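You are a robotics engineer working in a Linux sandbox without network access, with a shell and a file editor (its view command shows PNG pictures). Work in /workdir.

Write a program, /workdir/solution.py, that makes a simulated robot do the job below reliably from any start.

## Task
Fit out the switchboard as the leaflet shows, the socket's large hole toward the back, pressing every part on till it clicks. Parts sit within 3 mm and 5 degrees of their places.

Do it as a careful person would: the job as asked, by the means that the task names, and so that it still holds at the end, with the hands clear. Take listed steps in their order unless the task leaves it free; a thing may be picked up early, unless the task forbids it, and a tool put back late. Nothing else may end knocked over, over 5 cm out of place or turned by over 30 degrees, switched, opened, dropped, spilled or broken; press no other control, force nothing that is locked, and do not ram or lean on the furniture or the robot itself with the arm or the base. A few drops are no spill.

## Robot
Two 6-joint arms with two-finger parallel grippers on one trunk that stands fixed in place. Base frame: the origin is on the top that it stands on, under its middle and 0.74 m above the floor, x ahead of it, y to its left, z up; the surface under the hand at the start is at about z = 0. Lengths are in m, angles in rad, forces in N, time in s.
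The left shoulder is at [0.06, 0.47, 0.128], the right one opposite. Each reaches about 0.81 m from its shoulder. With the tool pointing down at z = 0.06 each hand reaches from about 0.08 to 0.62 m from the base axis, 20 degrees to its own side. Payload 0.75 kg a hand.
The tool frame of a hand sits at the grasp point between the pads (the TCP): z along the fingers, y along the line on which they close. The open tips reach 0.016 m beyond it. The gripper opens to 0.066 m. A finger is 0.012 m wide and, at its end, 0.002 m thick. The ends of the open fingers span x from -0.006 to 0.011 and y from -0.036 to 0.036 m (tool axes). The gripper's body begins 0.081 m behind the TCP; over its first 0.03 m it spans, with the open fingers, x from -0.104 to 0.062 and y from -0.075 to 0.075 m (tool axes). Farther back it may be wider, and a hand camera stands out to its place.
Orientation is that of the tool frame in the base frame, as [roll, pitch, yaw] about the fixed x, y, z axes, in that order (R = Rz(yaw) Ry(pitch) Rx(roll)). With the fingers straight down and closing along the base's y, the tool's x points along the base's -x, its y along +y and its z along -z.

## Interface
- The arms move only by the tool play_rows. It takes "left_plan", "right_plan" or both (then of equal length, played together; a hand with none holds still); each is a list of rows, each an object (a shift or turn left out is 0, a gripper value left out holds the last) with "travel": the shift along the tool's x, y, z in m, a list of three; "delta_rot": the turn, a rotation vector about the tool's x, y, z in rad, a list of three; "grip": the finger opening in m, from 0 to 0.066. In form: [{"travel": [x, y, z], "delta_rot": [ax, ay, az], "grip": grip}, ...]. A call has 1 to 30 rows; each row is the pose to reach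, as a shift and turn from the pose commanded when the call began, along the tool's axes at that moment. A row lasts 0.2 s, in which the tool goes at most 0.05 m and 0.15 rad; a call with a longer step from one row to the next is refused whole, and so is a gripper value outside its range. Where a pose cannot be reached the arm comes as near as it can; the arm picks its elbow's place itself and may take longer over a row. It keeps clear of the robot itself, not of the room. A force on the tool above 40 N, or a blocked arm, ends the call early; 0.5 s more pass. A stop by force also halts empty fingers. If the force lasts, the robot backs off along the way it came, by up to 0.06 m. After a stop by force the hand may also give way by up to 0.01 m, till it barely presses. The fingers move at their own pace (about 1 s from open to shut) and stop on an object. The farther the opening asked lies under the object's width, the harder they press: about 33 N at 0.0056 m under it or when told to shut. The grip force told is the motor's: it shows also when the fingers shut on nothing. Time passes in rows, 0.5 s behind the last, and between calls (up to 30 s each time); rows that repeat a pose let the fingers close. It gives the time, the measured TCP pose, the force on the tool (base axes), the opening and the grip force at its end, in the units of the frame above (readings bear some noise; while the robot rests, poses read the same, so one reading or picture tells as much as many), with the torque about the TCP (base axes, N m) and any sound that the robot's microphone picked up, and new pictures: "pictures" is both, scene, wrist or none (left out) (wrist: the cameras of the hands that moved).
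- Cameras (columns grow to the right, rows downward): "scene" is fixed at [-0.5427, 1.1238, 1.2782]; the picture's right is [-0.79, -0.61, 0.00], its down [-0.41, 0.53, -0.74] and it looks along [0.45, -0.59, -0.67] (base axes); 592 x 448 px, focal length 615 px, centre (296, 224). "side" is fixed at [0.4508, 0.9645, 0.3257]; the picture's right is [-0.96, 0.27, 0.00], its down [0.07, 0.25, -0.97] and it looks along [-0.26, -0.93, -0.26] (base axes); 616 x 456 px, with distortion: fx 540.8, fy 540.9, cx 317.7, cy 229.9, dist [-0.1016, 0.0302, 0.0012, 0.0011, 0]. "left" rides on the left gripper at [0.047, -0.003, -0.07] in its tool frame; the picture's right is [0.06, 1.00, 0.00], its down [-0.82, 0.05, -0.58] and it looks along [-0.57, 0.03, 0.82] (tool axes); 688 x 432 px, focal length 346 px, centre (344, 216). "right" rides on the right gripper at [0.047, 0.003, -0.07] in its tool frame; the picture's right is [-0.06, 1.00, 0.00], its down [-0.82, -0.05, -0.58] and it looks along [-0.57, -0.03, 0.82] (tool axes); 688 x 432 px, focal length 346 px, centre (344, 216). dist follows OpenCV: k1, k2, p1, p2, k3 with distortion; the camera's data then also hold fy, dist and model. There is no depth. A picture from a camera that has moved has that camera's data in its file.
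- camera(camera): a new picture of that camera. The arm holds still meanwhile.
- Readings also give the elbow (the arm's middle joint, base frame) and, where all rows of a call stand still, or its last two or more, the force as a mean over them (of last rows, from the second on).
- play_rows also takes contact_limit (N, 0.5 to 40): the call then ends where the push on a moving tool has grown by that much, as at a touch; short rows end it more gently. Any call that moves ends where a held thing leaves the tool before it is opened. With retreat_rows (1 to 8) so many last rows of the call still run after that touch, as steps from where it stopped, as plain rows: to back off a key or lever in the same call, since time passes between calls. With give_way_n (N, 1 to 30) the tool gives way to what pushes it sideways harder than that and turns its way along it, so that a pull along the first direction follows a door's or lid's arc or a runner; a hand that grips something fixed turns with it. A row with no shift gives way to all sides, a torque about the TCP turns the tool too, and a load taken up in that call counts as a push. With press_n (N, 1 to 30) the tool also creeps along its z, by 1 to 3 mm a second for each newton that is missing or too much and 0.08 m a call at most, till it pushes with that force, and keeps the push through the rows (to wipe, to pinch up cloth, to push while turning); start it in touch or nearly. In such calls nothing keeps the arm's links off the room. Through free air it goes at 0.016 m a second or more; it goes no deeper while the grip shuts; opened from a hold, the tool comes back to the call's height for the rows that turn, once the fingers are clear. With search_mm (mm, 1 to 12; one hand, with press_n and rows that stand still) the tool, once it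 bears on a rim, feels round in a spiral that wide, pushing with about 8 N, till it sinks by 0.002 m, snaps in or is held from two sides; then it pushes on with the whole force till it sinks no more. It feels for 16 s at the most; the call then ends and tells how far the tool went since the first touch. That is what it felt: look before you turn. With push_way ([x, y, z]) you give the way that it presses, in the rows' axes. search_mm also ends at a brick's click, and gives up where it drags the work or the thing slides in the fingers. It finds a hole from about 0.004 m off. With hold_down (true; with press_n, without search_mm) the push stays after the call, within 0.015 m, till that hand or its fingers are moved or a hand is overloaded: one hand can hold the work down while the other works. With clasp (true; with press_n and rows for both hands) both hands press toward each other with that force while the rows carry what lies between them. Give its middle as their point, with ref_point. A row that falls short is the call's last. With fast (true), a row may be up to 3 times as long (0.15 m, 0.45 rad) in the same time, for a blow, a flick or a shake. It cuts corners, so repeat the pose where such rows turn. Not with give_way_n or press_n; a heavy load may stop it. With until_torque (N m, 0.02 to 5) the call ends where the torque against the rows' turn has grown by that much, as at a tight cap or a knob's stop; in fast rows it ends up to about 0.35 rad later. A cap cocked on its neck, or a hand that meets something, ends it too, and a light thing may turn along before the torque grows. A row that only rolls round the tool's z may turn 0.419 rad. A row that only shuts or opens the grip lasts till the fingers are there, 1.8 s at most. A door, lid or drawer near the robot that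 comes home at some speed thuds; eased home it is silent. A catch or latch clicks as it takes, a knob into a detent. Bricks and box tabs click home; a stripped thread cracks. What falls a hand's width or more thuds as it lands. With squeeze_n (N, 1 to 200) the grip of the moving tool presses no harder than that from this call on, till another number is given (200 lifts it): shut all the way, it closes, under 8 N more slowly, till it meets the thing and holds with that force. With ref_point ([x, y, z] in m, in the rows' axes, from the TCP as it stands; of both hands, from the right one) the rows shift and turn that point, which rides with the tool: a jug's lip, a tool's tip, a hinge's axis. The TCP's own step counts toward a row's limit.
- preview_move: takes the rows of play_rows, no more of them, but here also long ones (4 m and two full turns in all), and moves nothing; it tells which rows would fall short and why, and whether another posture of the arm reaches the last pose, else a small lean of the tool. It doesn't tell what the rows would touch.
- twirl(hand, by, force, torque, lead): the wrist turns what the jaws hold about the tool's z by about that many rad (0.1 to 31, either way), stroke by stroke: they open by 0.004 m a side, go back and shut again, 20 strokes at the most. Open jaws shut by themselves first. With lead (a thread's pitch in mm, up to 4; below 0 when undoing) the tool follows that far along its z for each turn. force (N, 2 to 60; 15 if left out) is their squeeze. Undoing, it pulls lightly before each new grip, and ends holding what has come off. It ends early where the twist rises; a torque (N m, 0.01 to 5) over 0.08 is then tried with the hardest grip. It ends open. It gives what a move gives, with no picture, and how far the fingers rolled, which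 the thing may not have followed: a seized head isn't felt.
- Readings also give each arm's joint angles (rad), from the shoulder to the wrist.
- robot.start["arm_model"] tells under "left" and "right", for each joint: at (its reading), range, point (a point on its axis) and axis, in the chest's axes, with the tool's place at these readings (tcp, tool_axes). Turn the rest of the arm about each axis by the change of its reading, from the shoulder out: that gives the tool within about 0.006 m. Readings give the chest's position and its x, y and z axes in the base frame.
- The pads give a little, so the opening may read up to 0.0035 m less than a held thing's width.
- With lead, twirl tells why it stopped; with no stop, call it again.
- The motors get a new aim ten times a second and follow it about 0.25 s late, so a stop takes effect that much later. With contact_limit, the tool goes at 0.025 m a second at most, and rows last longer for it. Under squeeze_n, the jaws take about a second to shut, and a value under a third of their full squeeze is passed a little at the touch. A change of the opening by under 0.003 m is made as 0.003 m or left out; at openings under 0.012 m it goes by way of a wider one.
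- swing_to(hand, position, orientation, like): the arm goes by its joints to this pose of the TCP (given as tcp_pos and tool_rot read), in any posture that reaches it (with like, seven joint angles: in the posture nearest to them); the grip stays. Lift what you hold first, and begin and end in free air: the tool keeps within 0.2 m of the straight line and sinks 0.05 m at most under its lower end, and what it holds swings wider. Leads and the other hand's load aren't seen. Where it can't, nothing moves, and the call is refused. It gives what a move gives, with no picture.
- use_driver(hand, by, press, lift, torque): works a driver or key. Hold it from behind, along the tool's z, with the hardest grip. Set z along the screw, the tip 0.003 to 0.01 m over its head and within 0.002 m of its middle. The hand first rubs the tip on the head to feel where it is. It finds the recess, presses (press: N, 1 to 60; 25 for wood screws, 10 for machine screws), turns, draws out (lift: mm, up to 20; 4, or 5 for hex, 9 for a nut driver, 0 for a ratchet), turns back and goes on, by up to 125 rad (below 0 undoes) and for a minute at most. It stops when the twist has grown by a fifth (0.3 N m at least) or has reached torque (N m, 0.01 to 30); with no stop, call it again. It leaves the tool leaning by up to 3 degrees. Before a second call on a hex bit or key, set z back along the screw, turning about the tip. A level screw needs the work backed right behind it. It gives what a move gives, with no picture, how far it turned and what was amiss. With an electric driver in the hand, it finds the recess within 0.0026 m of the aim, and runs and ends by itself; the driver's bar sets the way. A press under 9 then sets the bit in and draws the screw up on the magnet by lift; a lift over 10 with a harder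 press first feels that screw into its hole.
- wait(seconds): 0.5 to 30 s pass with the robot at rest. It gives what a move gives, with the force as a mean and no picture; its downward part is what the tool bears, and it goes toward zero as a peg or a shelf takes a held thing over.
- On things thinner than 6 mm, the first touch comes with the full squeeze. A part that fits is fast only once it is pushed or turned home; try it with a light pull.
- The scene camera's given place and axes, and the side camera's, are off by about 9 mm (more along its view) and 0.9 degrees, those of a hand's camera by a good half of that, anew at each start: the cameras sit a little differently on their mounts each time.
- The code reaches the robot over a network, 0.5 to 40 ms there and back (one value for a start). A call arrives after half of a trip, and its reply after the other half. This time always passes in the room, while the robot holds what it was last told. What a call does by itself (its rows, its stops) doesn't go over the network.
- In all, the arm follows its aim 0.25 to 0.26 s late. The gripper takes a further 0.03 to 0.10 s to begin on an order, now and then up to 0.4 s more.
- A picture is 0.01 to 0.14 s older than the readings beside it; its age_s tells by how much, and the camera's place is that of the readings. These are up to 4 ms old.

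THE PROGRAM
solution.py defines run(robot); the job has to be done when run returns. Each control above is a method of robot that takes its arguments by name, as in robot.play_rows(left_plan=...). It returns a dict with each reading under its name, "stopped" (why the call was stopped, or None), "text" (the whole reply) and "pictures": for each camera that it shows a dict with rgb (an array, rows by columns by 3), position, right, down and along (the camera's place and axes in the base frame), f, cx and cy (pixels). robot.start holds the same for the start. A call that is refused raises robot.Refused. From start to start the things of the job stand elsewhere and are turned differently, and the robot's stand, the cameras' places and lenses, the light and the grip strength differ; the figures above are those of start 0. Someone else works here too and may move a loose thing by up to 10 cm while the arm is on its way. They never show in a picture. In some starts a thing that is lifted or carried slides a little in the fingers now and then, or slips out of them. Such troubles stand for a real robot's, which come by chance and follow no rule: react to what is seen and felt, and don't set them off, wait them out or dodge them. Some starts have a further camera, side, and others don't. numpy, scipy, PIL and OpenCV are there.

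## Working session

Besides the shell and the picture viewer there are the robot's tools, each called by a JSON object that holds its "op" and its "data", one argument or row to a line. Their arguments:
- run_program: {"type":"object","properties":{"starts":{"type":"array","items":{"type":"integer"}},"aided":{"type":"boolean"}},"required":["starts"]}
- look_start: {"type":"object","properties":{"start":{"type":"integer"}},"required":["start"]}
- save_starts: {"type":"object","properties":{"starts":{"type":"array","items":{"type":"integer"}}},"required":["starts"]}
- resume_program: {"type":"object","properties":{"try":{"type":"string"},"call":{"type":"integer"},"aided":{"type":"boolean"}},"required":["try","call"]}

Start 0 reads:
t: 0.0
left_tcp_pos: [0.3316, 0.118, 0.2217]
left_tool_rot: [3.129, -0.011, 3.138]
left_wrist_force: [-0.4, 0.4, -0.4]
left_moment: [0.0, -0.01, 0.02]
left_opening: 0.066
left_gripper_force: 0.0
left_joint angles: [0.913, 0.311, 0.0, 1.173, 0.002, 1.674, 0.908]
left_elbow: [0.151, 0.353, 0.3952]
right_tcp_pos: [0.3314, -0.1192, 0.2458]
right_tool_rot: [-3.131, -0.01, -3.136]
right_wrist_force: [1.2, 1.8, 0.2]
right_moment: [0.0, 0.02, -0.02]
right_opening: 0.066
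right_gripper_force: 0.1
right_joint angles: [0.911, 0.319, 0.0, 1.079, 0.002, 1.758, 0.906]
right_elbow: [0.153, -0.3511, 0.3939]
chest position: [0.0001, 0.0, 0.1281]
chest axes: [[1.0, 0.0004, 0.0], [-0.0004, 1.0, 0.0], [0.0, 0.0, 1.0]]
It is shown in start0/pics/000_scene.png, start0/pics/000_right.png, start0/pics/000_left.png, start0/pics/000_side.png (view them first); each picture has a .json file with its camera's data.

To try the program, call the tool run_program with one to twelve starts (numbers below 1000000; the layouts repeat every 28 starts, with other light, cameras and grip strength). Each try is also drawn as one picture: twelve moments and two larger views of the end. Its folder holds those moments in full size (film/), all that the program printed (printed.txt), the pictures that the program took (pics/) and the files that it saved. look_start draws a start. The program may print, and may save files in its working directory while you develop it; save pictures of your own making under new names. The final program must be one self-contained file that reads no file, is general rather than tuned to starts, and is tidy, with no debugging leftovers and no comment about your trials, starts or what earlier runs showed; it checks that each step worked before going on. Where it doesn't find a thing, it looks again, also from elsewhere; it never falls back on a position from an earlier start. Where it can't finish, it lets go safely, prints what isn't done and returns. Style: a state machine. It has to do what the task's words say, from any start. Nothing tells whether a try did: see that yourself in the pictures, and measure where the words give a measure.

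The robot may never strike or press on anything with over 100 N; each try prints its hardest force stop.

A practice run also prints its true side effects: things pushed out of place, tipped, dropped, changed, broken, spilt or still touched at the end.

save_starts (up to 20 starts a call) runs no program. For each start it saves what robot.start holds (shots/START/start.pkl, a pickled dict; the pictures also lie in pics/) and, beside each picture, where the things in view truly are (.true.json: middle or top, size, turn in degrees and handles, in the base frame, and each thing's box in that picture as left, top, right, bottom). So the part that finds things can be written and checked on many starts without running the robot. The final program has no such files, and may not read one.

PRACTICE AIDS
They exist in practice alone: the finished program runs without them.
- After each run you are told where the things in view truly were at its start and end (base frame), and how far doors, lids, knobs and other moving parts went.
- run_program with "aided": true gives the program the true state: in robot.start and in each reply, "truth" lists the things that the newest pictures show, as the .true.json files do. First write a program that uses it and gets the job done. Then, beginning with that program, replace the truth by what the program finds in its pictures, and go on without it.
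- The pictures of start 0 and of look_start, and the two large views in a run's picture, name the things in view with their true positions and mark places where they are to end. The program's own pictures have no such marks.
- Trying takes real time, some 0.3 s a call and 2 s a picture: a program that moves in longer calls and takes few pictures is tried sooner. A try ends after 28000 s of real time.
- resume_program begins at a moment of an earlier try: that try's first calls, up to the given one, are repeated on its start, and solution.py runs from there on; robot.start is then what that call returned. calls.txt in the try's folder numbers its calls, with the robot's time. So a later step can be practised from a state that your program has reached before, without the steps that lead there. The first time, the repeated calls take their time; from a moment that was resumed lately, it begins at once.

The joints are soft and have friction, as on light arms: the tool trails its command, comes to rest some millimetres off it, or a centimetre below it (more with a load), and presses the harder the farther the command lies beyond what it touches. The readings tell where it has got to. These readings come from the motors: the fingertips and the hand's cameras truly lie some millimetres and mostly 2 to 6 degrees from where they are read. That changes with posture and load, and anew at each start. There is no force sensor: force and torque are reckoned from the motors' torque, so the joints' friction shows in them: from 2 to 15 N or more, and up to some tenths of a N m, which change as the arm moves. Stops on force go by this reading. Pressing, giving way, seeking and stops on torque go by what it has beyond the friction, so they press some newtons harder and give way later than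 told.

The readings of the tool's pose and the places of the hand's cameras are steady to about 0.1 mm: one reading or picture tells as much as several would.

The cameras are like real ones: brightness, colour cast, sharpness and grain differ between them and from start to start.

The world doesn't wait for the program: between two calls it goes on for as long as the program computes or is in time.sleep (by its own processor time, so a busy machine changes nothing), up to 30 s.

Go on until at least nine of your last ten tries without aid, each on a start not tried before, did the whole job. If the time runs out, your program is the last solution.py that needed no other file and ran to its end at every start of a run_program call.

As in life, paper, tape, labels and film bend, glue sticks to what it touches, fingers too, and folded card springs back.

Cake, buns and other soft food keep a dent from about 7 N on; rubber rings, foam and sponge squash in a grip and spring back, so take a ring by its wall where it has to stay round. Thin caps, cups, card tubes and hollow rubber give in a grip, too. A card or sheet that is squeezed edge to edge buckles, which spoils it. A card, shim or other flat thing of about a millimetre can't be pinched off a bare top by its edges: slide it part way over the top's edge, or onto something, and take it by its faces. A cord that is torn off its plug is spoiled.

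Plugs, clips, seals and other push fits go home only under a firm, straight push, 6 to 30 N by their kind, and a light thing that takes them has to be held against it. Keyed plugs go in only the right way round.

```bash
cd /workdir && ls -laR . | head -60 && cat start0/pics/*.json; nproc; free -g; python3 -c "import cv2, scipy, numpy; print(cv2.__version__, scipy.__version__, numpy.__version__)"
```

```text
.:
total 16
drwxr-xr-x  4 agent agent 4096 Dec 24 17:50 .
drwxr-xr-x 22 root  root  4096 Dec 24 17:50 ..
drwxr-xr-x  2 agent agent 4096 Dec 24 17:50 pics
drwxr-xr-x  3 agent agent 4096 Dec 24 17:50 start0

./pics:
total 8
drwxr-xr-x 2 agent agent 4096 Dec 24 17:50 .
drwxr-xr-x 4 agent agent 4096 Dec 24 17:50 ..

./start0:
total 12
drwxr-xr-x 3 agent agent 4096 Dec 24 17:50 .
drwxr-xr-x 4 agent agent 4096 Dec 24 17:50 ..
drwxr-xr-x 2 agent agent 4096 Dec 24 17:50 pics

./start0/pics:
total 1648
drwxr-xr-x 2 agent agent   4096 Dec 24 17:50 .
drwxr-xr-x 3 agent agent   4096 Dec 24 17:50 ..
-rw-r--r-- 1 agent agent    198 Jan  1  1970 000_left.json
-rw-r--r-- 1 agent agent 448301 Jan  1  1970 000_left.png
-rw-r--r-- 1 agent agent    201 Jan  1  1970 000_right.json
-rw-r--r-- 1 agent agent 397034 Jan  1  1970 000_right.png
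-rw-r--r-- 1 agent agent    199 Jan  1  1970 000_scene.json
-rw-r--r-- 1 agent agent 389274 Jan  1  1970 000_scene.png
-rw-r--r-- 1 agent agent    276 Jan  1  1970 000_side.json
-rw-r--r-- 1 agent agent 418337 Jan  1  1970 000_side.png
{"position": [0.2852, 0.1143, 0.2919], "right": [-0.0551, 0.9984, 0.0123], "down": [0.8236, 0.0385, 0.5658], "along": [0.5644, 0.0413, -0.8244], "f": 345.9, "cx": 344.0, "cy": 216.0, "age_s": 0.047}{"position": [0.2846, -0.1151, 0.3156], "right": [0.0546, 0.9985, -0.0111], "down": [0.8236, -0.0388, 0.5659], "along": [0.5646, -0.0401, -0.8245], "f": 345.9, "cx": 344.0, "cy": 216.0, "age_s": 0.035}{"position": [-0.5427, 1.1238, 1.2782], "right": [-0.7918, -0.6107, 0.0], "down": [-0.4094, 0.5309, -0.742], "along": [0.4532, -0.5875, -0.6704], "f": 615.4, "cx": 296.0, "cy": 224.0, "age_s": 0.045}{"position": [0.4508, 0.9645, 0.3257], "right": [-0.9634, 0.2682, 0.0], "down": [0.0686, 0.2463, -0.9668], "along": [-0.2593, -0.9313, -0.2557], "f": 540.8, "cx": 317.7, "cy": 229.9, "fy": 540.9, "dist": [-0.1016, 0.0302, 0.0012, 0.0011, 0], "model": "radial", "age_s": 0.043}2
               total        used        free      shared  buff/cache   available
Mem:               3           0           3           0           0           3
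Swap:              0           0           0
4.12.0 1.16.1 2.3.5
```

View /workdir/start0/pics/000_scene.png

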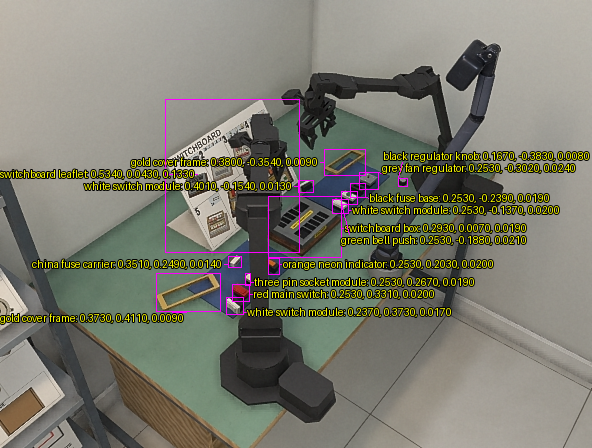

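View /workdir/start0/pics/000_right.png

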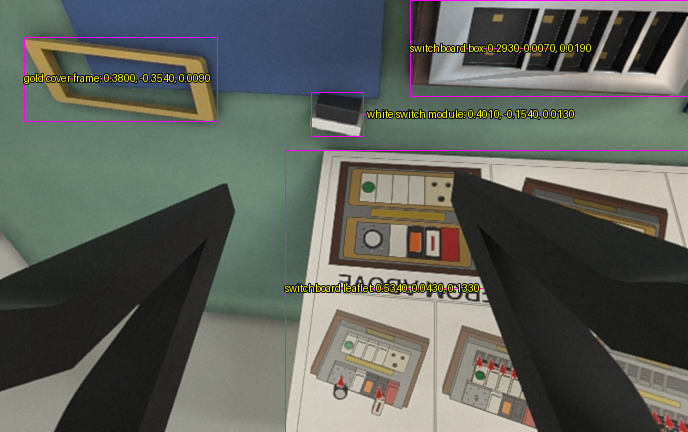

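View /workdir/start0/pics/000_left.png

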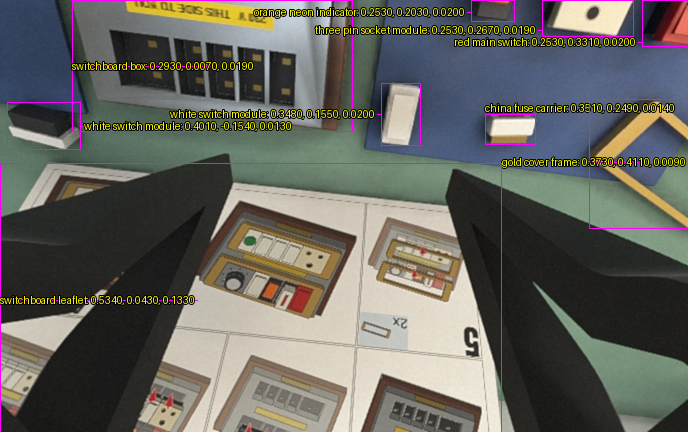

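View /workdir/start0/pics/000_side.png

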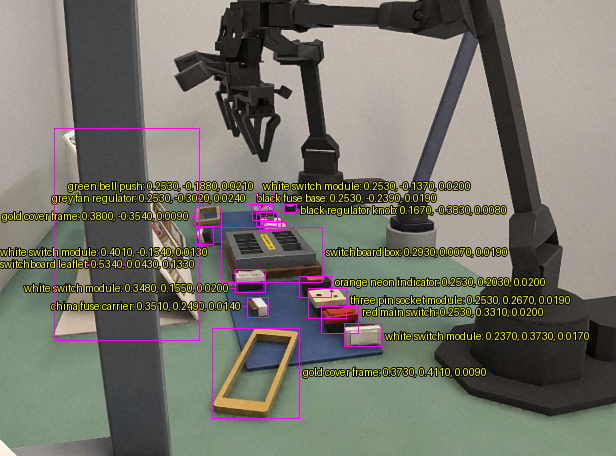

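{"op": "save_starts", "data": {
  "starts": [0,1,2,3,4,5,6,7,8,9,10,11,12,13,14,15,16,17,18,19]
}}

```text
shots/0: start.pkl, pics/000_scene.true.json, pics/000_right.true.json, pics/000_left.true.json, pics/000_side.true.json
shots/1: start.pkl, pics/000_scene.true.json, pics/000_right.true.json, pics/000_left.true.json, pics/000_side.true.json
shots/2: start.pkl, pics/000_scene.true.json, pics/000_right.true.json, pics/000_left.true.json, pics/000_side.true.json
shots/3: start.pkl, pics/000_scene.true.json, pics/000_right.true.json, pics/000_left.true.json, pics/000_side.true.json
shots/4: start.pkl, pics/000_scene.true.json, pics/000_right.true.json, pics/000_left.true.json, pics/000_side.true.json
shots/5: start.pkl, pics/000_scene.true.json, pics/000_right.true.json, pics/000_left.true.json, pics/000_side.true.json
shots/6: start.pkl, pics/000_scene.true.json, pics/000_right.true.json, pics/000_left.true.json, pics/000_side.true.json
shots/7: start.pkl, pics/000_scene.true.json, pics/000_right.true.json, pics/000_left.true.json, pics/000_side.true.json
shots/8: start.pkl, pics/000_scene.true.json, pics/000_right.true.json, pics/000_left.true.json, pics/000_side.true.json
shots/9: start.pkl, pics/000_scene.true.json, pics/000_right.true.json, pics/000_left.true.json, pics/000_side.true.json
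shots/10: start.pkl, pics/000_scene.true.json, pics/000_right.true.json, pics/000_left.true.json, pics/000_side.true.json
shots/11: start.pkl, pics/000_scene.true.json, pics/000_right.true.json, pics/000_left.true.json, pics/000_side.true.json
shots/12: start.pkl, pics/000_scene.true.json, pics/000_right.true.json, pics/000_left.true.json, pics/000_side.true.json
shots/13: start.pkl, pics/000_scene.true.json, pics/000_right.true.json, pics/000_left.true.json, pics/000_side.true.json
shots/14: start.pkl, pics/000_scene.true.json, pics/000_right.true.json, pics/000_left.true.json, pics/000_side.true.json
shots/15: start.pkl, pics/000_scene.true.json, pics/000_right.true.json, pics/000_left.true.json, pics/000_side.true.json
shots/16: start.pkl, pics/000_scene.true.json, pics/000_right.true.json, pics/000_left.true.json, pics/000_side.true.json
shots/17: start.pkl, pics/000_scene.true.json, pics/000_right.true.json, pics/000_left.true.json, pics/000_side.true.json
shots/18: start.pkl, pics/000_scene.true.json, pics/000_right.true.json, pics/000_left.true.json, pics/000_side.true.json
shots/19: start.pkl, pics/000_scene.true.json, pics/000_right.true.json, pics/000_left.true.json, pics/000_side.true.json
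```

{"op": "save_starts", "data": {
  "starts": [20,21,22,23,24,25,26,27,28,29]
}}

```text
shots/20: start.pkl, pics/000_scene.true.json, pics/000_right.true.json, pics/000_left.true.json, pics/000_side.true.json
shots/21: start.pkl, pics/000_scene.true.json, pics/000_right.true.json, pics/000_left.true.json, pics/000_side.true.json
shots/22: start.pkl, pics/000_scene.true.json, pics/000_right.true.json, pics/000_left.true.json, pics/000_side.true.json
shots/23: start.pkl, pics/000_scene.true.json, pics/000_right.true.json, pics/000_left.true.json, pics/000_side.true.json
shots/24: start.pkl, pics/000_scene.true.json, pics/000_right.true.json, pics/000_left.true.json, pics/000_side.true.json
shots/25: start.pkl, pics/000_scene.true.json, pics/000_right.true.json, pics/000_left.true.json, pics/000_side.true.json
shots/26: start.pkl, pics/000_scene.true.json, pics/000_right.true.json, pics/000_left.true.json, pics/000_side.true.json
shots/27: start.pkl, pics/000_scene.true.json, pics/000_right.true.json, pics/000_left.true.json, pics/000_side.true.json
shots/28: start.pkl, pics/000_scene.true.json, pics/000_right.true.json, pics/000_left.true.json, pics/000_side.true.json
shots/29: start.pkl, pics/000_scene.true.json, pics/000_right.true.json, pics/000_left.true.json, pics/000_side.true.json
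```

```bash
cd /workdir && ls shots/0 shots/0/pics && cat shots/0/pics/000_scene.true.json && python3 -c "
import pickle
s=pickle.load(open('shots/0/start.pkl','rb'))
for k,v in s.items():
    if k=='pictures':
        for c,p in v.items(): print(c,{a:(b if a!='rgb' else b.shape) for a,b in p.items()})
    else: print(k,':',v)
"
```

```text
shots/0:
pics
start.pkl

shots/0/pics:
000_left.json
000_left.png
000_left.true.json
000_right.json
000_right.png
000_right.true.json
000_scene.json
000_scene.png
000_scene.true.json
000_side.json
000_side.png
000_side.true.json
{"time_s": 0.0, "things": [{"name": "switchboard box", "centre": [0.293, 0.007, 0.019], "size": [0.2, 0.156, 0.038], "yaw": -90.0, "tilt": 0, "foot_top_z": [0.0, 0.038], "box": [268, 196, 341, 257]}, {"name": "red main switch", "centre": [0.253, 0.331, 0.02], "size": [0.022, 0.045, 0.028], "yaw": -90.0, "tilt": 0, "foot_top_z": [0.006, 0.035], "box": [232, 284, 249, 301]}, {"name": "black fuse base", "centre": [0.253, -0.239, 0.019], "size": [0.022, 0.045, 0.025], "yaw": -90.0, "tilt": 0, "foot_top_z": [0.006, 0.031], "box": [350, 183, 365, 197]}, {"name": "orange neon indicator", "centre": [0.253, 0.203, 0.02], "size": [0.022, 0.045, 0.028], "yaw": -90.0, "tilt": 0, "foot_top_z": [0.006, 0.034], "box": [268, 258, 279, 274]}, {"name": "white switch module", "centre": [0.253, -0.137, 0.02], "size": [0.022, 0.045, 0.028], "yaw": -90.0, "tilt": 0, "foot_top_z": [0.006, 0.035], "box": [332, 199, 348, 213]}, {"name": "grey fan regulator", "centre": [0.253, -0.302, 0.024], "size": [0.044, 0.045, 0.035], "yaw": -90.0, "tilt": 0, "foot_top_z": [0.006, 0.041], "box": [359, 172, 378, 189]}, {"name": "three pin socket module", "centre": [0.253, 0.267, 0.019], "size": [0.044, 0.045, 0.025], "yaw": -90.0, "tilt": 0, "foot_top_z":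 [0.006, 0.031], "box": [245, 273, 250, 285]}, {"name": "white switch module", "centre": [0.237, 0.373, 0.017], "size": [0.022, 0.045, 0.028], "yaw": -96.0, "tilt": 84, "foot_top_z": [0.004, 0.029], "box": [226, 297, 243, 314]}, {"name": "white switch module", "centre": [0.348, 0.155, 0.02], "size": [0.022, 0.045, 0.028], "yaw": -90.0, "tilt": 0, "foot_top_z": [0.006, 0.035]}, {"name": "white switch module", "centre": [0.401, -0.154, 0.013], "size": [0.022, 0.045, 0.028], "yaw": -9.0, "tilt": 104, "foot_top_z": [-0.001, 0.027], "box": [298, 180, 313, 192]}, {"name": "green bell push", "centre": [0.253, -0.188, 0.021], "size": [0.022, 0.045, 0.03], "yaw": -90.0, "tilt": 0, "foot_top_z": [0.006, 0.036], "box": [341, 191, 357, 204]}, {"name": "china fuse carrier", "centre": [0.351, 0.249, 0.014], "size": [0.016, 0.034, 0.022], "yaw": 9.0, "tilt": 90, "foot_top_z": [0.006, 0.022], "box": [228, 256, 241, 267]}, {"name": "black regulator knob", "centre": [0.167, -0.383, 0.008], "size": [0.028, 0.028, 0.015], "yaw": 27.0, "tilt": 0, "foot_top_z": [0.0, 0.015], "box": [398, 178, 407, 186]}, {"name": "gold cover frame", "centre": [0.373, 0.411, 0.009], "size": [0.165, 0.058, 0.009], "yaw": -114.0, "tilt": 3, "foot_top_z": [0.0, 0.019], "box": [156, 273, 220, 311]}, {"name": "gold cover frame", "centre": [0.38, -0.354, 0.009], "size": [0.165, 0.058, 0.009], "yaw": -94.0, "tilt": 5, "foot_top_z": [0.0, 0.018], "box": [324, 149, 365, 175]}, {"name": "switchboard leaflet", "centre": [0.534, 0.043, 0.133], "size": [0.42, 0.193, 0.265], "yaw": -89.0, "tilt": 0, "foot_top_z": [0.0, 0.265], "box": [165, 99, 299, 252]}]}stopped : None
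text : t: 0.0
left_tcp_pos: [0.3316, 0.118, 0.2217]
left_tool_rot: [3.129, -0.011, 3.138]
left_wrist_force: [-0.4, 0.4, -0.4]
left_moment: [0.0, -0.01, 0.02]
left_opening: 0.066
left_gripper_force: 0.0
left_joint angles: [0.913, 0.311, 0.0, 1.173, 0.002, 1.674, 0.908]
left_elbow: [0.151, 0.353, 0.3952]
right_tcp_pos: [0.3314, -0.1192, 0.2458]
right_tool_rot: [-3.131, -0.01, -3.136]
right_wrist_force: [1.2, 1.8, 0.2]
right_moment: [0.0, 0.02, -0.02]
right_opening: 0.066
right_gripper_force: 0.1
right_joint angles: [0.911, 0.319, 0.0, 1.079, 0.002, 1.758, 0.906]
right_elbow: [0.153, -0.3511, 0.3939]
chest position: [0.0001, 0.0, 0.1281]
chest axes: [[1.0, 0.0004, 0.0], [-0.0004, 1.0, 0.0], [0.0, 0.0, 1.0]]
t : 0.0
left_tcp_pos : [0.3316, 0.118, 0.2217]
left_tool_rot : [3.129, -0.011, 3.138]
left_wrist_force : [-0.4, 0.4, -0.4]
left_moment : [0.0, -0.01, 0.02]
left_opening : 0.066
left_gripper_force : 0.0
left_joint angles : [0.913, 0.311, 0.0, 1.173, 0.002, 1.674, 0.908]
left_elbow : [0.151, 0.353, 0.3952]
right_tcp_pos : [0.3314, -0.1192, 0.2458]
right_tool_rot : [-3.131, -0.01, -3.136]
right_wrist_force : [1.2, 1.8, 0.2]
right_moment : [0.0, 0.02, -0.02]
right_opening : 0.066
right_gripper_force : 0.1
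right_joint angles : [0.911, 0.319, 0.0, 1.079, 0.002, 1.758, 0.906]
right_elbow : [0.153, -0.3511, 0.3939]
chest position : [0.0001, 0.0, 0.1281]
chest axes : [[1.0, 0.0004, 0.0], [-0.0004, 1.0, 0.0], [0.0, 0.0, 1.0]]
scene {'position': array([-0.5427,  1.1238,  1.2782]), 'right': array([-0.7918, -0.6107,  0.    ]), 'down': array([-0.4094,  0.5309, -0.742 ]), 'along': array([ 0.4532, -0.5875, -0.6704]), 'f': 615.4, 'cx': 296.0, 'cy': 224.0, 'age_s': 0.045, 'rgb': (448, 592, 3)}
right {'position': array([ 0.2846, -0.1151,  0.3156]), 'right': array([ 0.0546,  0.9985, -0.0111]), 'down': array([ 0.8236, -0.0388,  0.5659]), 'along': array([ 0.5646, -0.0401, -0.8245]), 'f': 345.9, 'cx': 344.0, 'cy': 216.0, 'age_s': 0.035, 'rgb': (432, 688, 3)}
left {'position': array([0.2852, 0.1143, 0.2919]), 'right': array([-0.0551,  0.9984,  0.0123]), 'down': array([0.8236, 0.0385, 0.5658]), 'along': array([ 0.5644,  0.0413, -0.8244]), 'f': 345.9, 'cx': 344.0, 'cy': 216.0, 'age_s': 0.047, 'rgb': (432, 688, 3)}
side {'position': array([0.4508, 0.9645, 0.3257]), 'right': array([-0.9634,  0.2682,  0.    ]), 'down': array([ 0.0686,  0.2463, -0.9668]), 'along': array([-0.2593, -0.9313, -0.2557]), 'f': 540.8, 'cx': 317.7, 'cy': 229.9, 'fy': 540.9, 'dist': array([-0.1016,  0.0302,  0.0012,  0.0011,  0.    ]), 'model': 'radial', 'age_s': 0.043, 'rgb': (456, 616, 3)}
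arm_model : {'left': {'at': [0.91281, 0.31119, 0.0, 1.17216, 0.00122, 1.6736, 0.9074], 'range': [[-3.05433, 3.05433], [-1.81514, 1.22173], [0.0, 0.0], [0.03491, 3.10669], [-3.05433, 3.05433], [-1.8326, 2.19911], [-3.05433, 3.05433]], 'point': [[0.06, 0.47, -0.048], [0.06, 0.47, 0.0], [0.06, 0.47, 0.0], [0.1509, 0.3525, 0.2674], [0.2727, 0.1948, 0.2848], [0.3336, 0.116, 0.2935], [0.3325, 0.1172, 0.1888]], 'axis': [[0.0, 0.0, -1.0], [0.7912, 0.6116, 0.0], [0.0, 0.0, 0.0], [0.7912, 0.6116, 0.0], [-0.6092, 0.7882, -0.0872], [0.7912, 0.6115, -0.0012], [0.0104, -0.0114, 0.9999]], 'slides': [False, False, False, False, False, False, False], 'tcp': [0.3316, 0.1183, 0.0938], 'tool_axes': [[-0.9999, 0.0046, 0.0096], [0.0047, 0.9999, 0.0114], [-0.0096, 0.0114, -0.9999]]}, 'right': {'at': [0.91176, 0.31992, 0.0, 1.07896, 0.00192, 1.75772, 0.90635], 'range': [[-3.05433, 3.05433], [-1.81514, 1.22173], [0.0, 0.0], [0.03491, 3.10669], [-3.05433, 3.05433], [-1.8326, 2.19911], [-3.05433, 3.05433]], 'point': [[0.06, -0.47, -0.048], [0.06, -0.47, 0.0], [0.06, -0.47, 0.0], [0.1524, -0.3507, 0.2661], [0.273, -0.1949, 0.3003], [0.3334, -0.117, 0.3174], [0.3323, -0.1182, 0.2127]], 'axis': [[0.0, 0.0, 1.0], [-0.7906, 0.6123, 0.0], [0.0, 0.0, 0.0], [-0.7906, 0.6123, 0.0], [0.6033, 0.7789, 0.1711], [-0.7908, 0.6121, 0.0019], [-0.0107, -0.0107, -0.9999]], 'slides': [False, False, False, False, False, False, False], 'tcp': [0.3313, -0.1192, 0.1177], 'tool_axes': [[-0.9999, -0.0049, 0.0099], [-0.005, 0.9999, -0.0106], [-0.0099, -0.0107, -0.9999]]}}
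```

```bash
cd /workdir && cat > show.py <<'E'
import pickle, json, glob, numpy as np
for s in range(30):
    st=pickle.load(open(f'shots/{s}/start.pkl','rb'))
    things={}
    t=json.load(open(f'shots/{s}/pics/000_scene.true.json'))['things']
    print('==',s,len(t),list(st['pictures']),st['left_tcp_pos'],st['right_tcp_pos'],st['chest position'], st['pictures']['scene']['position'])
    if s<12:
      for x in t: print('   ',x['name'].ljust(26),x['centre'],x['size'],x['yaw'],x['tilt'],x['foot_top_z'])
E
python3 show.py
```

```text
== 0 16 ['scene', 'right', 'left', 'side'] [0.3316, 0.118, 0.2217] [0.3314, -0.1192, 0.2458] [0.0001, 0.0, 0.1281] [-0.5427  1.1238  1.2782]
    switchboard box            [0.293, 0.007, 0.019] [0.2, 0.156, 0.038] -90.0 0 [0.0, 0.038]
    red main switch            [0.253, 0.331, 0.02] [0.022, 0.045, 0.028] -90.0 0 [0.006, 0.035]
    black fuse base            [0.253, -0.239, 0.019] [0.022, 0.045, 0.025] -90.0 0 [0.006, 0.031]
    orange neon indicator      [0.253, 0.203, 0.02] [0.022, 0.045, 0.028] -90.0 0 [0.006, 0.034]
    white switch module        [0.253, -0.137, 0.02] [0.022, 0.045, 0.028] -90.0 0 [0.006, 0.035]
    grey fan regulator         [0.253, -0.302, 0.024] [0.044, 0.045, 0.035] -90.0 0 [0.006, 0.041]
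    three pin socket module    [0.253, 0.267, 0.019] [0.044, 0.045, 0.025] -90.0 0 [0.006, 0.031]
    white switch module        [0.237, 0.373, 0.017] [0.022, 0.045, 0.028] -96.0 84 [0.004, 0.029]
    white switch module        [0.348, 0.155, 0.02] [0.022, 0.045, 0.028] -90.0 0 [0.006, 0.035]
    white switch module        [0.401, -0.154, 0.013] [0.022, 0.045, 0.028] -9.0 104 [-0.001, 0.027]
    green bell push            [0.253, -0.188, 0.021] [0.022, 0.045, 0.03] -90.0 0 [0.006, 0.036]
    china fuse carrier         [0.351, 0.249, 0.014] [0.016, 0.034, 0.022] 9.0 90 [0.006, 0.022]
    black regulator knob       [0.167, -0.383, 0.008] [0.028, 0.028, 0.015] 27.0 0 [0.0, 0.015]
    gold cover frame           [0.373, 0.411, 0.009] [0.165, 0.058, 0.009] -114.0 3 [0.0, 0.019]
    gold cover frame           [0.38, -0.354, 0.009] [0.165, 0.058, 0.009] -94.0 5 [0.0, 0.018]
    switchboard leaflet        [0.534, 0.043, 0.133] [0.42, 0.193, 0.265] -89.0 0 [0.0, 0.265]
== 1 16 ['scene', 'right', 'left', 'side'] [0.3278, 0.1304, 0.2212] [0.3165, -0.1551, 0.2219] [0.0, 0.0, 0.128] [-0.1797  0.3921  0.9402]
    switchboard box            [0.293, 0.013, 0.019] [0.2, 0.156, 0.038] -92.0 0 [0.0, 0.038]
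    red main switch            [0.219, 0.362, 0.014] [0.022, 0.045, 0.028] 178.0 65 [-0.002, 0.03]
    black fuse base            [0.246, -0.232, 0.019] [0.022, 0.045, 0.025] -92.0 0 [0.006, 0.031]
    orange neon indicator      [0.259, 0.21, 0.02] [0.022, 0.045, 0.028] -92.0 0 [0.006, 0.034]
    white switch module        [0.249, -0.13, 0.02] [0.022, 0.045, 0.028] -92.0 0 [0.006, 0.035]
    grey fan regulator         [0.168, -0.305, 0.018] [0.044, 0.045, 0.035] 132.0 0 [0.0, 0.035]
    three pin socket module    [0.261, 0.274, 0.019] [0.044, 0.045, 0.025] -92.0 0 [0.006, 0.031]
    white switch module        [0.321, 0.416, 0.015] [0.022, 0.045, 0.028] 88.0 72 [-0.002, 0.031]
    white switch module        [0.234, 0.422, 0.013] [0.022, 0.045, 0.028] 82.0 103 [-0.001, 0.027]
    white switch module        [0.401, -0.136, 0.011] [0.022, 0.045, 0.028] -3.0 84 [-0.002, 0.023]
    green bell push            [0.248, -0.181, 0.021] [0.022, 0.045, 0.03] -92.0 0 [0.006, 0.036]
    china fuse carrier         [0.257, 0.16, 0.017] [0.016, 0.034, 0.022] -92.0 0 [0.006, 0.028]
    black regulator knob       [0.204, -0.379, 0.012] [0.028, 0.028, 0.015] 151.0 22 [-0.002, 0.026]
    gold cover frame           [0.358, 0.301, 0.011] [0.165, 0.058, 0.009] -92.0 0 [0.006, 0.015]
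    gold cover frame           [0.375, -0.369, 0.008] [0.165, 0.058, 0.009] -112.0 7 [0.0, 0.016]
    right module board         [0.296, -0.247, 0.003] [0.27, 0.17, 0.006] -92.0 0 [0.0, 0.006]
== 2 16 ['scene', 'right', 'left', 'side'] [0.3027, 0.1826, 0.2765] [0.3226, -0.1432, 0.2222] [0.0002, -0.0002, 0.1281] [ 0.5529 -0.447   0.8719]
    switchboard box            [0.293, 0.007, 0.019] [0.2, 0.156, 0.038] -90.0 0 [0.0, 0.038]
    red main switch            [0.253, 0.331, 0.02] [0.022, 0.045, 0.028] -90.0 0 [0.006, 0.035]
    black fuse base            [0.253, -0.239, 0.019] [0.022, 0.045, 0.025] -90.0 0 [0.006, 0.031]
    orange neon indicator      [0.253, 0.203, 0.02] [0.022, 0.045, 0.028] -90.0 0 [0.006, 0.034]
    white switch module        [0.253, -0.137, 0.02] [0.022, 0.045, 0.028] -90.0 0 [0.006, 0.035]
    grey fan regulator         [0.248, -0.328, 0.024] [0.044, 0.045, 0.035] 149.0 0 [0.006, 0.041]
    three pin socket module    [0.253, 0.267, 0.019] [0.044, 0.045, 0.025] -90.0 0 [0.006, 0.031]
    white switch module        [0.254, 0.397, 0.017] [0.022, 0.045, 0.028] -27.0 84 [0.004, 0.029]
    white switch module        [0.348, 0.155, 0.02] [0.022, 0.045, 0.028] -90.0 0 [0.006, 0.035]
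    white switch module        [0.348, -0.141, 0.02] [0.022, 0.045, 0.028] -90.0 0 [0.006, 0.035]
    green bell push            [0.404, -0.107, 0.011] [0.022, 0.045, 0.03] 23.0 84 [-0.002, 0.023]
    china fuse carrier         [0.253, 0.153, 0.017] [0.016, 0.034, 0.022] -90.0 0 [0.006, 0.028]
    black regulator knob       [0.088, -0.277, 0.008] [0.028, 0.028, 0.015] 95.0 0 [0.0, 0.015]
    gold cover frame           [0.35, 0.297, 0.011] [0.165, 0.058, 0.009] -90.0 0 [0.006, 0.015]
    gold cover frame           [0.35, -0.283, 0.011] [0.165, 0.058, 0.009] -90.0 0 [0.006, 0.015]
    right module board         [0.303, -0.253, 0.003] [0.27, 0.17, 0.006] -90.0 0 [0.0, 0.006]
== 3 16 ['scene', 'right', 'left', 'side'] [0.3114, 0.1662, 0.2882] [0.267, -0.1082, 0.279] [0.0, 0.0002, 0.1279] [-0.3182  0.3395  0.8769]
    switchboard box            [0.293, 0.007, 0.019] [0.2, 0.156, 0.038] -90.0 0 [0.0, 0.038]
    red main switch            [0.253, 0.331, 0.02] [0.022, 0.045, 0.028] -90.0 0 [0.006, 0.035]
    black fuse base            [0.253, -0.239, 0.019] [0.022, 0.045, 0.025] -90.0 0 [0.006, 0.031]
    orange neon indicator      [0.253, 0.203, 0.02] [0.022, 0.045, 0.028] -90.0 0 [0.006, 0.034]
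    white switch module        [0.253, -0.137, 0.02] [0.022, 0.045, 0.028] -90.0 0 [0.006, 0.035]
    grey fan regulator         [0.16, -0.279, 0.018] [0.044, 0.045, 0.035] -25.0 0 [0.0, 0.035]
    three pin socket module    [0.205, 0.414, 0.016] [0.044, 0.045, 0.025] 14.0 12 [-0.001, 0.033]
    white switch module        [0.288, 0.415, 0.015] [0.022, 0.045, 0.028] 119.0 83 [-0.002, 0.031]
    white switch module        [0.348, 0.155, 0.02] [0.022, 0.045, 0.028] -90.0 0 [0.006, 0.035]
    white switch module        [0.348, -0.141, 0.02] [0.022, 0.045, 0.028] -90.0 0 [0.006, 0.035]
    green bell push            [0.253, -0.188, 0.021] [0.022, 0.045, 0.03] -90.0 0 [0.006, 0.036]
    china fuse carrier         [0.253, 0.153, 0.017] [0.016, 0.034, 0.022] -90.0 0 [0.006, 0.028]
    black regulator knob       [0.209, -0.413, 0.008] [0.028, 0.028, 0.015] -113.0 0 [0.0, 0.015]
    gold cover frame           [0.35, 0.297, 0.011] [0.165, 0.058, 0.009] -90.0 0 [0.006, 0.015]
    gold cover frame           [0.327, -0.381, 0.011] [0.165, 0.058, 0.009] -93.0 0 [0.006, 0.015]
    left module board          [0.303, 0.267, 0.003] [0.27, 0.17, 0.006] -90.0 0 [0.0, 0.006]
== 4 16 ['scene', 'right', 'left', 'side'] [0.3341, 0.1128, 0.2218] [0.3235, -0.1398, 0.222] [-0.0001, 0.0001, 0.1278] [-0.1984  0.8103  1.1157]
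    switchboard box            [0.293, 0.007, 0.019] [0.2, 0.156, 0.038] -90.0 0 [0.0, 0.038]
    red main switch            [0.253, 0.331, 0.02] [0.022, 0.045, 0.028] -90.0 0 [0.006, 0.035]
    black fuse base            [0.253, -0.239, 0.019] [0.022, 0.045, 0.025] -90.0 0 [0.006, 0.031]
    orange neon indicator      [0.253, 0.203, 0.02] [0.022, 0.045, 0.028] -90.0 0 [0.006, 0.034]
    white switch module        [0.253, -0.137, 0.02] [0.022, 0.045, 0.028] -90.0 0 [0.006, 0.035]
    grey fan regulator         [0.251, -0.325, 0.024] [0.044, 0.045, 0.035] -123.0 0 [0.006, 0.041]
    three pin socket module    [0.253, 0.267, 0.019] [0.044, 0.045, 0.025] -90.0 0 [0.006, 0.031]
    white switch module        [0.24, 0.377, 0.017] [0.022, 0.045, 0.028] -167.0 84 [0.004, 0.029]
    white switch module        [0.348, 0.155, 0.02] [0.022, 0.045, 0.028] -90.0 0 [0.006, 0.035]
    white switch module        [0.348, -0.141, 0.02] [0.022, 0.045, 0.028] -90.0 0 [0.006, 0.035]
    green bell push            [0.253, -0.188, 0.021] [0.022, 0.045, 0.03] -90.0 0 [0.006, 0.036]
    china fuse carrier         [0.348, 0.252, 0.014] [0.016, 0.034, 0.022] 25.0 90 [0.006, 0.022]
    black regulator knob       [0.115, -0.36, 0.008] [0.028, 0.028, 0.015] 172.0 0 [0.0, 0.015]
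    gold cover frame           [0.363, 0.407, 0.009] [0.165, 0.058, 0.009] 105.0 4 [0.0, 0.018]
    gold cover frame           [0.35, -0.283, 0.011] [0.165, 0.058, 0.009] -90.0 0 [0.006, 0.015]
    right module board         [0.303, -0.253, 0.003] [0.27, 0.17, 0.006] -90.0 0 [0.0, 0.006]
== 5 16 ['scene', 'right', 'left', 'side'] [0.324, 0.139, 0.2214] [0.32, -0.1491, 0.2221] [-0.0001, 0.0001, 0.128] [-0.2979  0.6168  0.632 ]
    switchboard box            [0.293, 0.007, 0.019] [0.2, 0.156, 0.038] -90.0 0 [0.0, 0.038]
    red main switch            [0.253, 0.331, 0.02] [0.022, 0.045, 0.028] -90.0 0 [0.006, 0.035]
    black fuse base            [0.253, -0.239, 0.019] [0.022, 0.045, 0.025] -90.0 0 [0.006, 0.031]
    orange neon indicator      [0.253, 0.203, 0.02] [0.022, 0.045, 0.028] -90.0 0 [0.006, 0.034]
    white switch module        [0.253, -0.137, 0.02] [0.022, 0.045, 0.028] -90.0 0 [0.006, 0.035]
    grey fan regulator         [0.144, -0.296, 0.018] [0.044, 0.045, 0.035] 172.0 0 [0.0, 0.035]
    three pin socket module    [0.253, 0.267, 0.019] [0.044, 0.045, 0.025] -90.0 0 [0.006, 0.031]
    white switch module        [0.243, 0.413, 0.015] [0.022, 0.045, 0.028] 90.0 78 [-0.002, 0.031]
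    white switch module        [0.348, 0.155, 0.02] [0.022, 0.045, 0.028] -90.0 0 [0.006, 0.035]
    white switch module        [0.4, -0.158, 0.015] [0.022, 0.045, 0.028] 32.0 92 [0.0, 0.029]
    green bell push            [0.253, -0.188, 0.021] [0.022, 0.045, 0.03] -90.0 0 [0.006, 0.036]
    china fuse carrier         [0.253, 0.153, 0.017] [0.016, 0.034, 0.022] -90.0 0 [0.006, 0.028]
    black regulator knob       [0.283, -0.395, 0.012] [0.028, 0.028, 0.015] 9.0 19 [-0.001, 0.024]
    gold cover frame           [0.35, 0.297, 0.011] [0.165, 0.058, 0.009] -90.0 0 [0.006, 0.015]
    gold cover frame           [0.347, -0.391, 0.01] [0.165, 0.058, 0.009] 90.0 4 [0.0, 0.021]
    right module board         [0.303, -0.253, 0.003] [0.27, 0.17, 0.006] -90.0 0 [0.0, 0.006]
== 6 16 ['scene', 'right', 'left', 'side'] [0.3346, 0.1104, 0.2218] [0.3273, -0.132, 0.2706] [-0.0001, 0.0, 0.1279] [-0.3304  0.6062  0.6509]
    switchboard box            [0.293, 0.007, 0.019] [0.2, 0.156, 0.038] -90.0 0 [0.0, 0.038]
    red main switch            [0.278, 0.332, 0.017] [0.022, 0.045, 0.028] 3.0 84 [0.004, 0.029]
    black fuse base            [0.22, -0.244, 0.019] [0.022, 0.045, 0.025] 77.0 0 [0.006, 0.031]
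    orange neon indicator      [0.253, 0.203, 0.02] [0.022, 0.045, 0.028] -90.0 0 [0.006, 0.034]
    white switch module        [0.253, -0.137, 0.02] [0.022, 0.045, 0.028] -90.0 0 [0.006, 0.035]
    grey fan regulator         [0.115, -0.286, 0.018] [0.044, 0.045, 0.035] -63.0 0 [0.0, 0.035]
    three pin socket module    [0.253, 0.267, 0.019] [0.044, 0.045, 0.025] -90.0 0 [0.006, 0.031]
    white switch module        [0.24, 0.413, 0.015] [0.022, 0.045, 0.028] 58.0 90 [0.0, 0.03]
    white switch module        [0.348, 0.155, 0.02] [0.022, 0.045, 0.028] -90.0 0 [0.006, 0.035]
    white switch module        [0.348, -0.141, 0.02] [0.022, 0.045, 0.028] -90.0 0 [0.006, 0.035]
    green bell push            [0.253, -0.188, 0.021] [0.022, 0.045, 0.03] -90.0 0 [0.006, 0.036]
    china fuse carrier         [0.253, 0.153, 0.017] [0.016, 0.034, 0.022] -90.0 0 [0.006, 0.028]
    black regulator knob       [0.184, -0.408, 0.008] [0.028, 0.028, 0.015] -115.0 0 [0.0, 0.015]
    gold cover frame           [0.358, 0.389, 0.011] [0.165, 0.058, 0.009] 97.0 0 [0.006, 0.015]
    gold cover frame           [0.381, -0.342, 0.009] [0.165, 0.058, 0.009] -91.0 6 [0.0, 0.019]
    left module board          [0.303, 0.267, 0.003] [0.27, 0.17, 0.006] -90.0 0 [0.0, 0.006]
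== 7 16 ['scene', 'right', 'left', 'side'] [0.3178, 0.1544, 0.2719] [0.3679, -0.1963, 0.2221] [-0.0001, -0.0, 0.1283] [-0.3482 -0.5131  0.705 ]
    switchboard box            [0.293, 0.007, 0.019] [0.2, 0.156, 0.038] -90.0 0 [0.0, 0.038]
    red main switch            [0.225, 0.398, 0.017] [0.022, 0.045, 0.028] -64.0 84 [0.004, 0.029]
    black fuse base            [0.253, -0.239, 0.019] [0.022, 0.045, 0.025] -90.0 0 [0.006, 0.031]
    orange neon indicator      [0.253, 0.203, 0.02] [0.022, 0.045, 0.028] -90.0 0 [0.006, 0.034]
    white switch module        [0.253, -0.137, 0.02] [0.022, 0.045, 0.028] -90.0 0 [0.006, 0.035]
    grey fan regulator         [0.134, -0.286, 0.018] [0.044, 0.045, 0.035] -68.0 0 [0.0, 0.035]
    three pin socket module    [0.253, 0.267, 0.019] [0.044, 0.045, 0.025] -90.0 0 [0.006, 0.031]
    white switch module        [0.279, 0.406, 0.016] [0.022, 0.045, 0.028] 115.0 89 [0.0, 0.033]
    white switch module        [0.348, 0.155, 0.02] [0.022, 0.045, 0.028] -90.0 0 [0.006, 0.035]
    white switch module        [0.402, -0.142, 0.012] [0.022, 0.045, 0.028] -1.0 80 [-0.002, 0.025]
    green bell push            [0.394, -0.226, 0.016] [0.022, 0.045, 0.03] 12.0 101 [-0.001, 0.032]
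    china fuse carrier         [0.253, 0.153, 0.017] [0.016, 0.034, 0.022] -90.0 0 [0.006, 0.028]
    black regulator knob       [0.128, -0.357, 0.008] [0.028, 0.028, 0.015] 113.0 0 [0.0, 0.015]
    gold cover frame           [0.35, 0.297, 0.011] [0.165, 0.058, 0.009] -90.0 0 [0.006, 0.015]
    gold cover frame           [0.357, -0.36, 0.011] [0.165, 0.058, 0.009] -150.0 0 [0.006, 0.015]
    right module board         [0.303, -0.253, 0.003] [0.27, 0.17, 0.006] -90.0 0 [0.0, 0.006]
== 8 16 ['scene', 'right', 'left', 'side'] [0.3315, 0.1198, 0.2214] [0.3145, -0.1601, 0.2219] [-0.0001, 0.0001, 0.1279] [0.2123 0.8666 1.1598]
    switchboard box            [0.293, 0.007, 0.019] [0.2, 0.156, 0.038] -90.0 0 [0.0, 0.038]
    red main switch            [0.253, 0.331, 0.02] [0.022, 0.045, 0.028] -90.0 0 [0.006, 0.035]
    black fuse base            [0.253, -0.239, 0.019] [0.022, 0.045, 0.025] -90.0 0 [0.006, 0.031]
    orange neon indicator      [0.253, 0.203, 0.02] [0.022, 0.045, 0.028] -90.0 0 [0.006, 0.034]
    white switch module        [0.4, -0.188, 0.014] [0.022, 0.045, 0.028] 0.0 74 [-0.002, 0.03]
    grey fan regulator         [0.122, -0.351, 0.018] [0.044, 0.045, 0.035] 80.0 0 [0.0, 0.035]
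    three pin socket module    [0.253, 0.267, 0.019] [0.044, 0.045, 0.025] -90.0 0 [0.006, 0.031]
    white switch module        [0.226, 0.399, 0.017] [0.022, 0.045, 0.028] 136.0 82 [0.004, 0.03]
    white switch module        [0.348, 0.155, 0.02] [0.022, 0.045, 0.028] -90.0 0 [0.006, 0.035]
    white switch module        [0.375, -0.254, 0.017] [0.022, 0.045, 0.028] 91.0 84 [0.004, 0.029]
    green bell push            [0.253, -0.188, 0.021] [0.022, 0.045, 0.03] -90.0 0 [0.006, 0.036]
    china fuse carrier         [0.253, 0.153, 0.017] [0.016, 0.034, 0.022] -90.0 0 [0.006, 0.028]
    black regulator knob       [0.253, -0.367, 0.014] [0.028, 0.028, 0.015] -90.0 0 [0.006, 0.021]
    gold cover frame           [0.35, 0.297, 0.011] [0.165, 0.058, 0.009] -90.0 0 [0.006, 0.015]
    gold cover frame           [0.372, -0.391, 0.008] [0.165, 0.058, 0.009] 38.0 7 [0.0, 0.016]
    switchboard leaflet        [0.523, 0.068, 0.133] [0.42, 0.193, 0.265] -94.0 0 [0.0, 0.265]
== 9 16 ['scene', 'right', 'left', 'side'] [0.2768, 0.0809, 0.2731] [0.3053, -0.1773, 0.2795] [0.0001, -0.0001, 0.1283] [-0.0273 -0.0576  1.1209]
    switchboard box            [0.245, -0.001, 0.019] [0.2, 0.156, 0.038] -91.0 0 [0.0, 0.038]
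    red main switch            [0.21, 0.323, 0.02] [0.022, 0.045, 0.028] -91.0 0 [0.006, 0.035]
    black fuse base            [0.201, -0.247, 0.019] [0.022, 0.045, 0.025] -91.0 0 [0.006, 0.031]
    orange neon indicator      [0.208, 0.195, 0.02] [0.022, 0.045, 0.028] -91.0 0 [0.006, 0.034]
    white switch module        [0.203, -0.145, 0.02] [0.022, 0.045, 0.028] -91.0 0 [0.006, 0.035]
    grey fan regulator         [0.152, -0.313, 0.021] [0.044, 0.045, 0.035] 174.0 11 [-0.001, 0.043]
    three pin socket module    [0.209, 0.259, 0.019] [0.044, 0.045, 0.025] -91.0 0 [0.006, 0.031]
    white switch module        [0.211, 0.375, 0.02] [0.022, 0.045, 0.028] -91.0 0 [0.006, 0.035]
    white switch module        [0.302, 0.146, 0.02] [0.022, 0.045, 0.028] -91.0 0 [0.006, 0.035]
    white switch module        [0.345, -0.158, 0.015] [0.022, 0.045, 0.028] 24.0 94 [0.0, 0.031]
    green bell push            [0.202, -0.196, 0.021] [0.022, 0.045, 0.03] -91.0 0 [0.006, 0.036]
    china fuse carrier         [0.207, 0.145, 0.017] [0.016, 0.034, 0.022] -91.0 0 [0.006, 0.028]
    black regulator knob       [0.156, -0.382, 0.011] [0.028, 0.028, 0.015] 1.0 18 [0.0, 0.023]
    gold cover frame           [0.337, 0.395, 0.009] [0.165, 0.058, 0.009] -158.0 4 [0.0, 0.019]
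    gold cover frame           [0.327, -0.361, 0.011] [0.165, 0.058, 0.009] -139.0 0 [0.006, 0.015]
    right module board         [0.251, -0.261, 0.003] [0.27, 0.17, 0.006] -91.0 0 [0.0, 0.006]
== 10 16 ['scene', 'right', 'left', 'side'] [0.3302, 0.1219, 0.2214] [0.3194, -0.1509, 0.2222] [-0.0, -0.0001, 0.1279] [-0.2148 -0.4699  0.8865]
    switchboard box            [0.293, 0.007, 0.019] [0.2, 0.156, 0.038] -90.0 0 [0.0, 0.038]
    red main switch            [0.231, 0.331, 0.017] [0.022, 0.045, 0.028] -60.0 84 [0.004, 0.029]
    black fuse base            [0.384, -0.203, 0.019] [0.022, 0.045, 0.025] 171.0 0 [0.006, 0.031]
    orange neon indicator      [0.253, 0.203, 0.02] [0.022, 0.045, 0.028] -90.0 0 [0.006, 0.034]
    white switch module        [0.253, -0.137, 0.02] [0.022, 0.045, 0.028] -90.0 0 [0.006, 0.035]
    grey fan regulator         [0.191, -0.411, 0.018] [0.044, 0.045, 0.035] -135.0 0 [0.0, 0.035]
    three pin socket module    [0.253, 0.267, 0.019] [0.044, 0.045, 0.025] -90.0 0 [0.006, 0.031]
    white switch module        [0.282, 0.391, 0.017] [0.022, 0.045, 0.028] -86.0 84 [0.004, 0.029]
    white switch module        [0.348, 0.155, 0.02] [0.022, 0.045, 0.028] -90.0 0 [0.006, 0.035]
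    white switch module        [0.4, -0.146, 0.015] [0.022, 0.045, 0.028] -34.0 90 [0.0, 0.029]
    green bell push            [0.253, -0.188, 0.021] [0.022, 0.045, 0.03] -90.0 0 [0.006, 0.036]
    china fuse carrier         [0.253, 0.153, 0.017] [0.016, 0.034, 0.022] -90.0 0 [0.006, 0.028]
    black regulator knob       [0.133, -0.302, 0.008] [0.028, 0.028, 0.015] 34.0 0 [0.0, 0.015]
    gold cover frame           [0.35, 0.297, 0.011] [0.165, 0.058, 0.009] -90.0 0 [0.006, 0.015]
    gold cover frame           [0.338, -0.389, 0.01] [0.165, 0.058, 0.009] -92.0 4 [0.0, 0.021]
    right module board         [0.303, -0.253, 0.003] [0.27, 0.17, 0.006] -90.0 0 [0.0, 0.006]
== 11 16 ['scene', 'right', 'left', 'side'] [0.3186, 0.1509, 0.2218] [0.3266, -0.1338, 0.2213] [0.0, 0.0001, 0.128] [-0.2187 -0.4985  0.8425]
    switchboard box            [0.293, 0.007, 0.019] [0.2, 0.156, 0.038] -90.0 0 [0.0, 0.038]
    red main switch            [0.28, 0.371, 0.017] [0.022, 0.045, 0.028] -15.0 84 [0.004, 0.029]
    black fuse base            [0.387, -0.204, 0.019] [0.022, 0.045, 0.025] -3.0 0 [0.006, 0.031]
    orange neon indicator      [0.253, 0.203, 0.02] [0.022, 0.045, 0.028] -90.0 0 [0.006, 0.034]
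    white switch module        [0.253, -0.137, 0.02] [0.022, 0.045, 0.028] -90.0 0 [0.006, 0.035]
    grey fan regulator         [0.134, -0.347, 0.018] [0.044, 0.045, 0.035] 29.0 0 [0.0, 0.035]
    three pin socket module    [0.253, 0.267, 0.019] [0.044, 0.045, 0.025] -90.0 0 [0.006, 0.031]
    white switch module        [0.213, 0.378, 0.016] [0.022, 0.045, 0.028] -154.0 88 [0.0, 0.033]
    white switch module        [0.348, 0.155, 0.02] [0.022, 0.045, 0.028] -90.0 0 [0.006, 0.035]
    white switch module        [0.348, -0.141, 0.02] [0.022, 0.045, 0.028] -90.0 0 [0.006, 0.035]
    green bell push            [0.253, -0.188, 0.021] [0.022, 0.045, 0.03] -90.0 0 [0.006, 0.036]
    china fuse carrier         [0.253, 0.153, 0.017] [0.016, 0.034, 0.022] -90.0 0 [0.006, 0.028]
    black regulator knob       [0.111, -0.283, 0.008] [0.028, 0.028, 0.015] 180.0 0 [0.0, 0.015]
    gold cover frame           [0.39, 0.388, 0.008] [0.165, 0.058, 0.009] 98.0 6 [0.0, 0.017]
    gold cover frame           [0.376, -0.346, 0.009] [0.165, 0.058, 0.009] 88.0 6 [0.0, 0.019]
    left module board          [0.303, 0.267, 0.003] [0.27, 0.17, 0.006] -90.0 0 [0.0, 0.006]
== 12 16 ['scene', 'right', 'left', 'side'] [0.2867, 0.0243, 0.2209] [0.3536, -0.3022, 0.2223] [0.0001, -0.0002, 0.128] [-0.3249 -0.5107  0.7272]
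== 13 16 ['scene', 'right', 'left', 'side'] [0.3479, 0.056, 0.2206] [0.3562, -0.2168, 0.2218] [0.0001, 0.0, 0.1281] [-0.188   0.4984  0.8005]
== 14 16 ['scene', 'right', 'left', 'side'] [0.3221, 0.1439, 0.222] [0.3579, -0.2126, 0.2221] [0.0001, 0.0001, 0.128] [0.5522 0.5074 0.9304]
== 15 16 ['scene', 'right', 'left', 'side'] [0.3304, 0.1242, 0.2572] [0.3962, -0.4696, 0.2517] [0.0, -0.0002, 0.1282] [-0.3962  0.6566  1.1962]
== 16 16 ['scene', 'right', 'left', 'side'] [0.3324, 0.1171, 0.2598] [0.3567, -0.2154, 0.2223] [-0.0001, -0.0001, 0.1279] [0.3526 0.749  0.6381]
== 17 16 ['scene', 'right', 'left', 'side'] [0.3619, 0.2079, 0.222] [0.3377, -0.1017, 0.2214] [0.0001, 0.0001, 0.1279] [-0.3245 -0.447   0.6844]
== 18 16 ['scene', 'right', 'left', 'side'] [0.3669, 0.198, 0.222] [0.2726, -0.0934, 0.2672] [-0.0001, 0.0, 0.128] [0.1865 0.8047 0.6089]
== 19 16 ['scene', 'right', 'left', 'side'] [0.335, 0.1086, 0.2453] [0.3347, -0.1112, 0.2212] [-0.0002, -0.0001, 0.1279] [-0.4106  0.7112  1.0652]
== 20 16 ['scene', 'right', 'left', 'side'] [0.3412, 0.0897, 0.2211] [0.3681, -0.1954, 0.222] [-0.0001, -0.0001, 0.128] [-0.0885 -0.0052  0.6393]
== 21 16 ['scene', 'right', 'left', 'side'] [0.3211, 0.1467, 0.2511] [0.3653, -0.2018, 0.2224] [-0.0001, -0.0001, 0.1282] [0.6106 0.7065 1.1631]
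== 22 16 ['scene', 'right', 'left', 'side'] [0.3471, 0.0618, 0.2206] [0.4039, -0.3224, 0.2541] [0.0, 0.0003, 0.1281] [0.3826 0.7297 0.7033]
== 23 16 ['scene', 'right', 'left', 'side'] [0.3382, 0.0963, 0.2206] [0.3201, -0.1504, 0.2634] [-0.0002, 0.0, 0.1281] [-0.2596  0.5339  0.683 ]
== 24 16 ['scene', 'right', 'left', 'side'] [0.3376, 0.0993, 0.2213] [0.3286, -0.128, 0.2216] [0.0001, 0.0001, 0.1279] [-0.1759 -0.4139  0.8782]
== 25 16 ['scene', 'right', 'left', 'side'] [0.3672, 0.1984, 0.2223] [0.3325, -0.1164, 0.2212] [0.0, -0.0, 0.1281] [ 0.5579 -0.4888  0.9503]
== 26 16 ['scene', 'right', 'left', 'side'] [0.3336, 0.1143, 0.2215] [0.3226, -0.1435, 0.2636] [0.0, 0.0, 0.1279] [-0.3327 -0.4975  1.2536]
== 27 16 ['scene', 'right', 'left', 'side'] [0.3178, 0.1542, 0.2598] [0.3139, -0.1605, 0.2222] [-0.0001, -0.0, 0.128] [-0.3959  0.7688  0.9695]
== 28 16 ['scene', 'right', 'left', 'side'] [0.3319, 0.1191, 0.2508] [0.3159, -0.1564, 0.2514] [-0.0, -0.0, 0.1281] [-0.3306  0.5608  0.7887]
== 29 16 ['scene', 'right', 'left', 'side'] [0.3169, 0.156, 0.2219] [0.3113, -0.1651, 0.2224] [-0.0001, 0.0003, 0.1279] [0.1081 0.9295 1.083 ]
```

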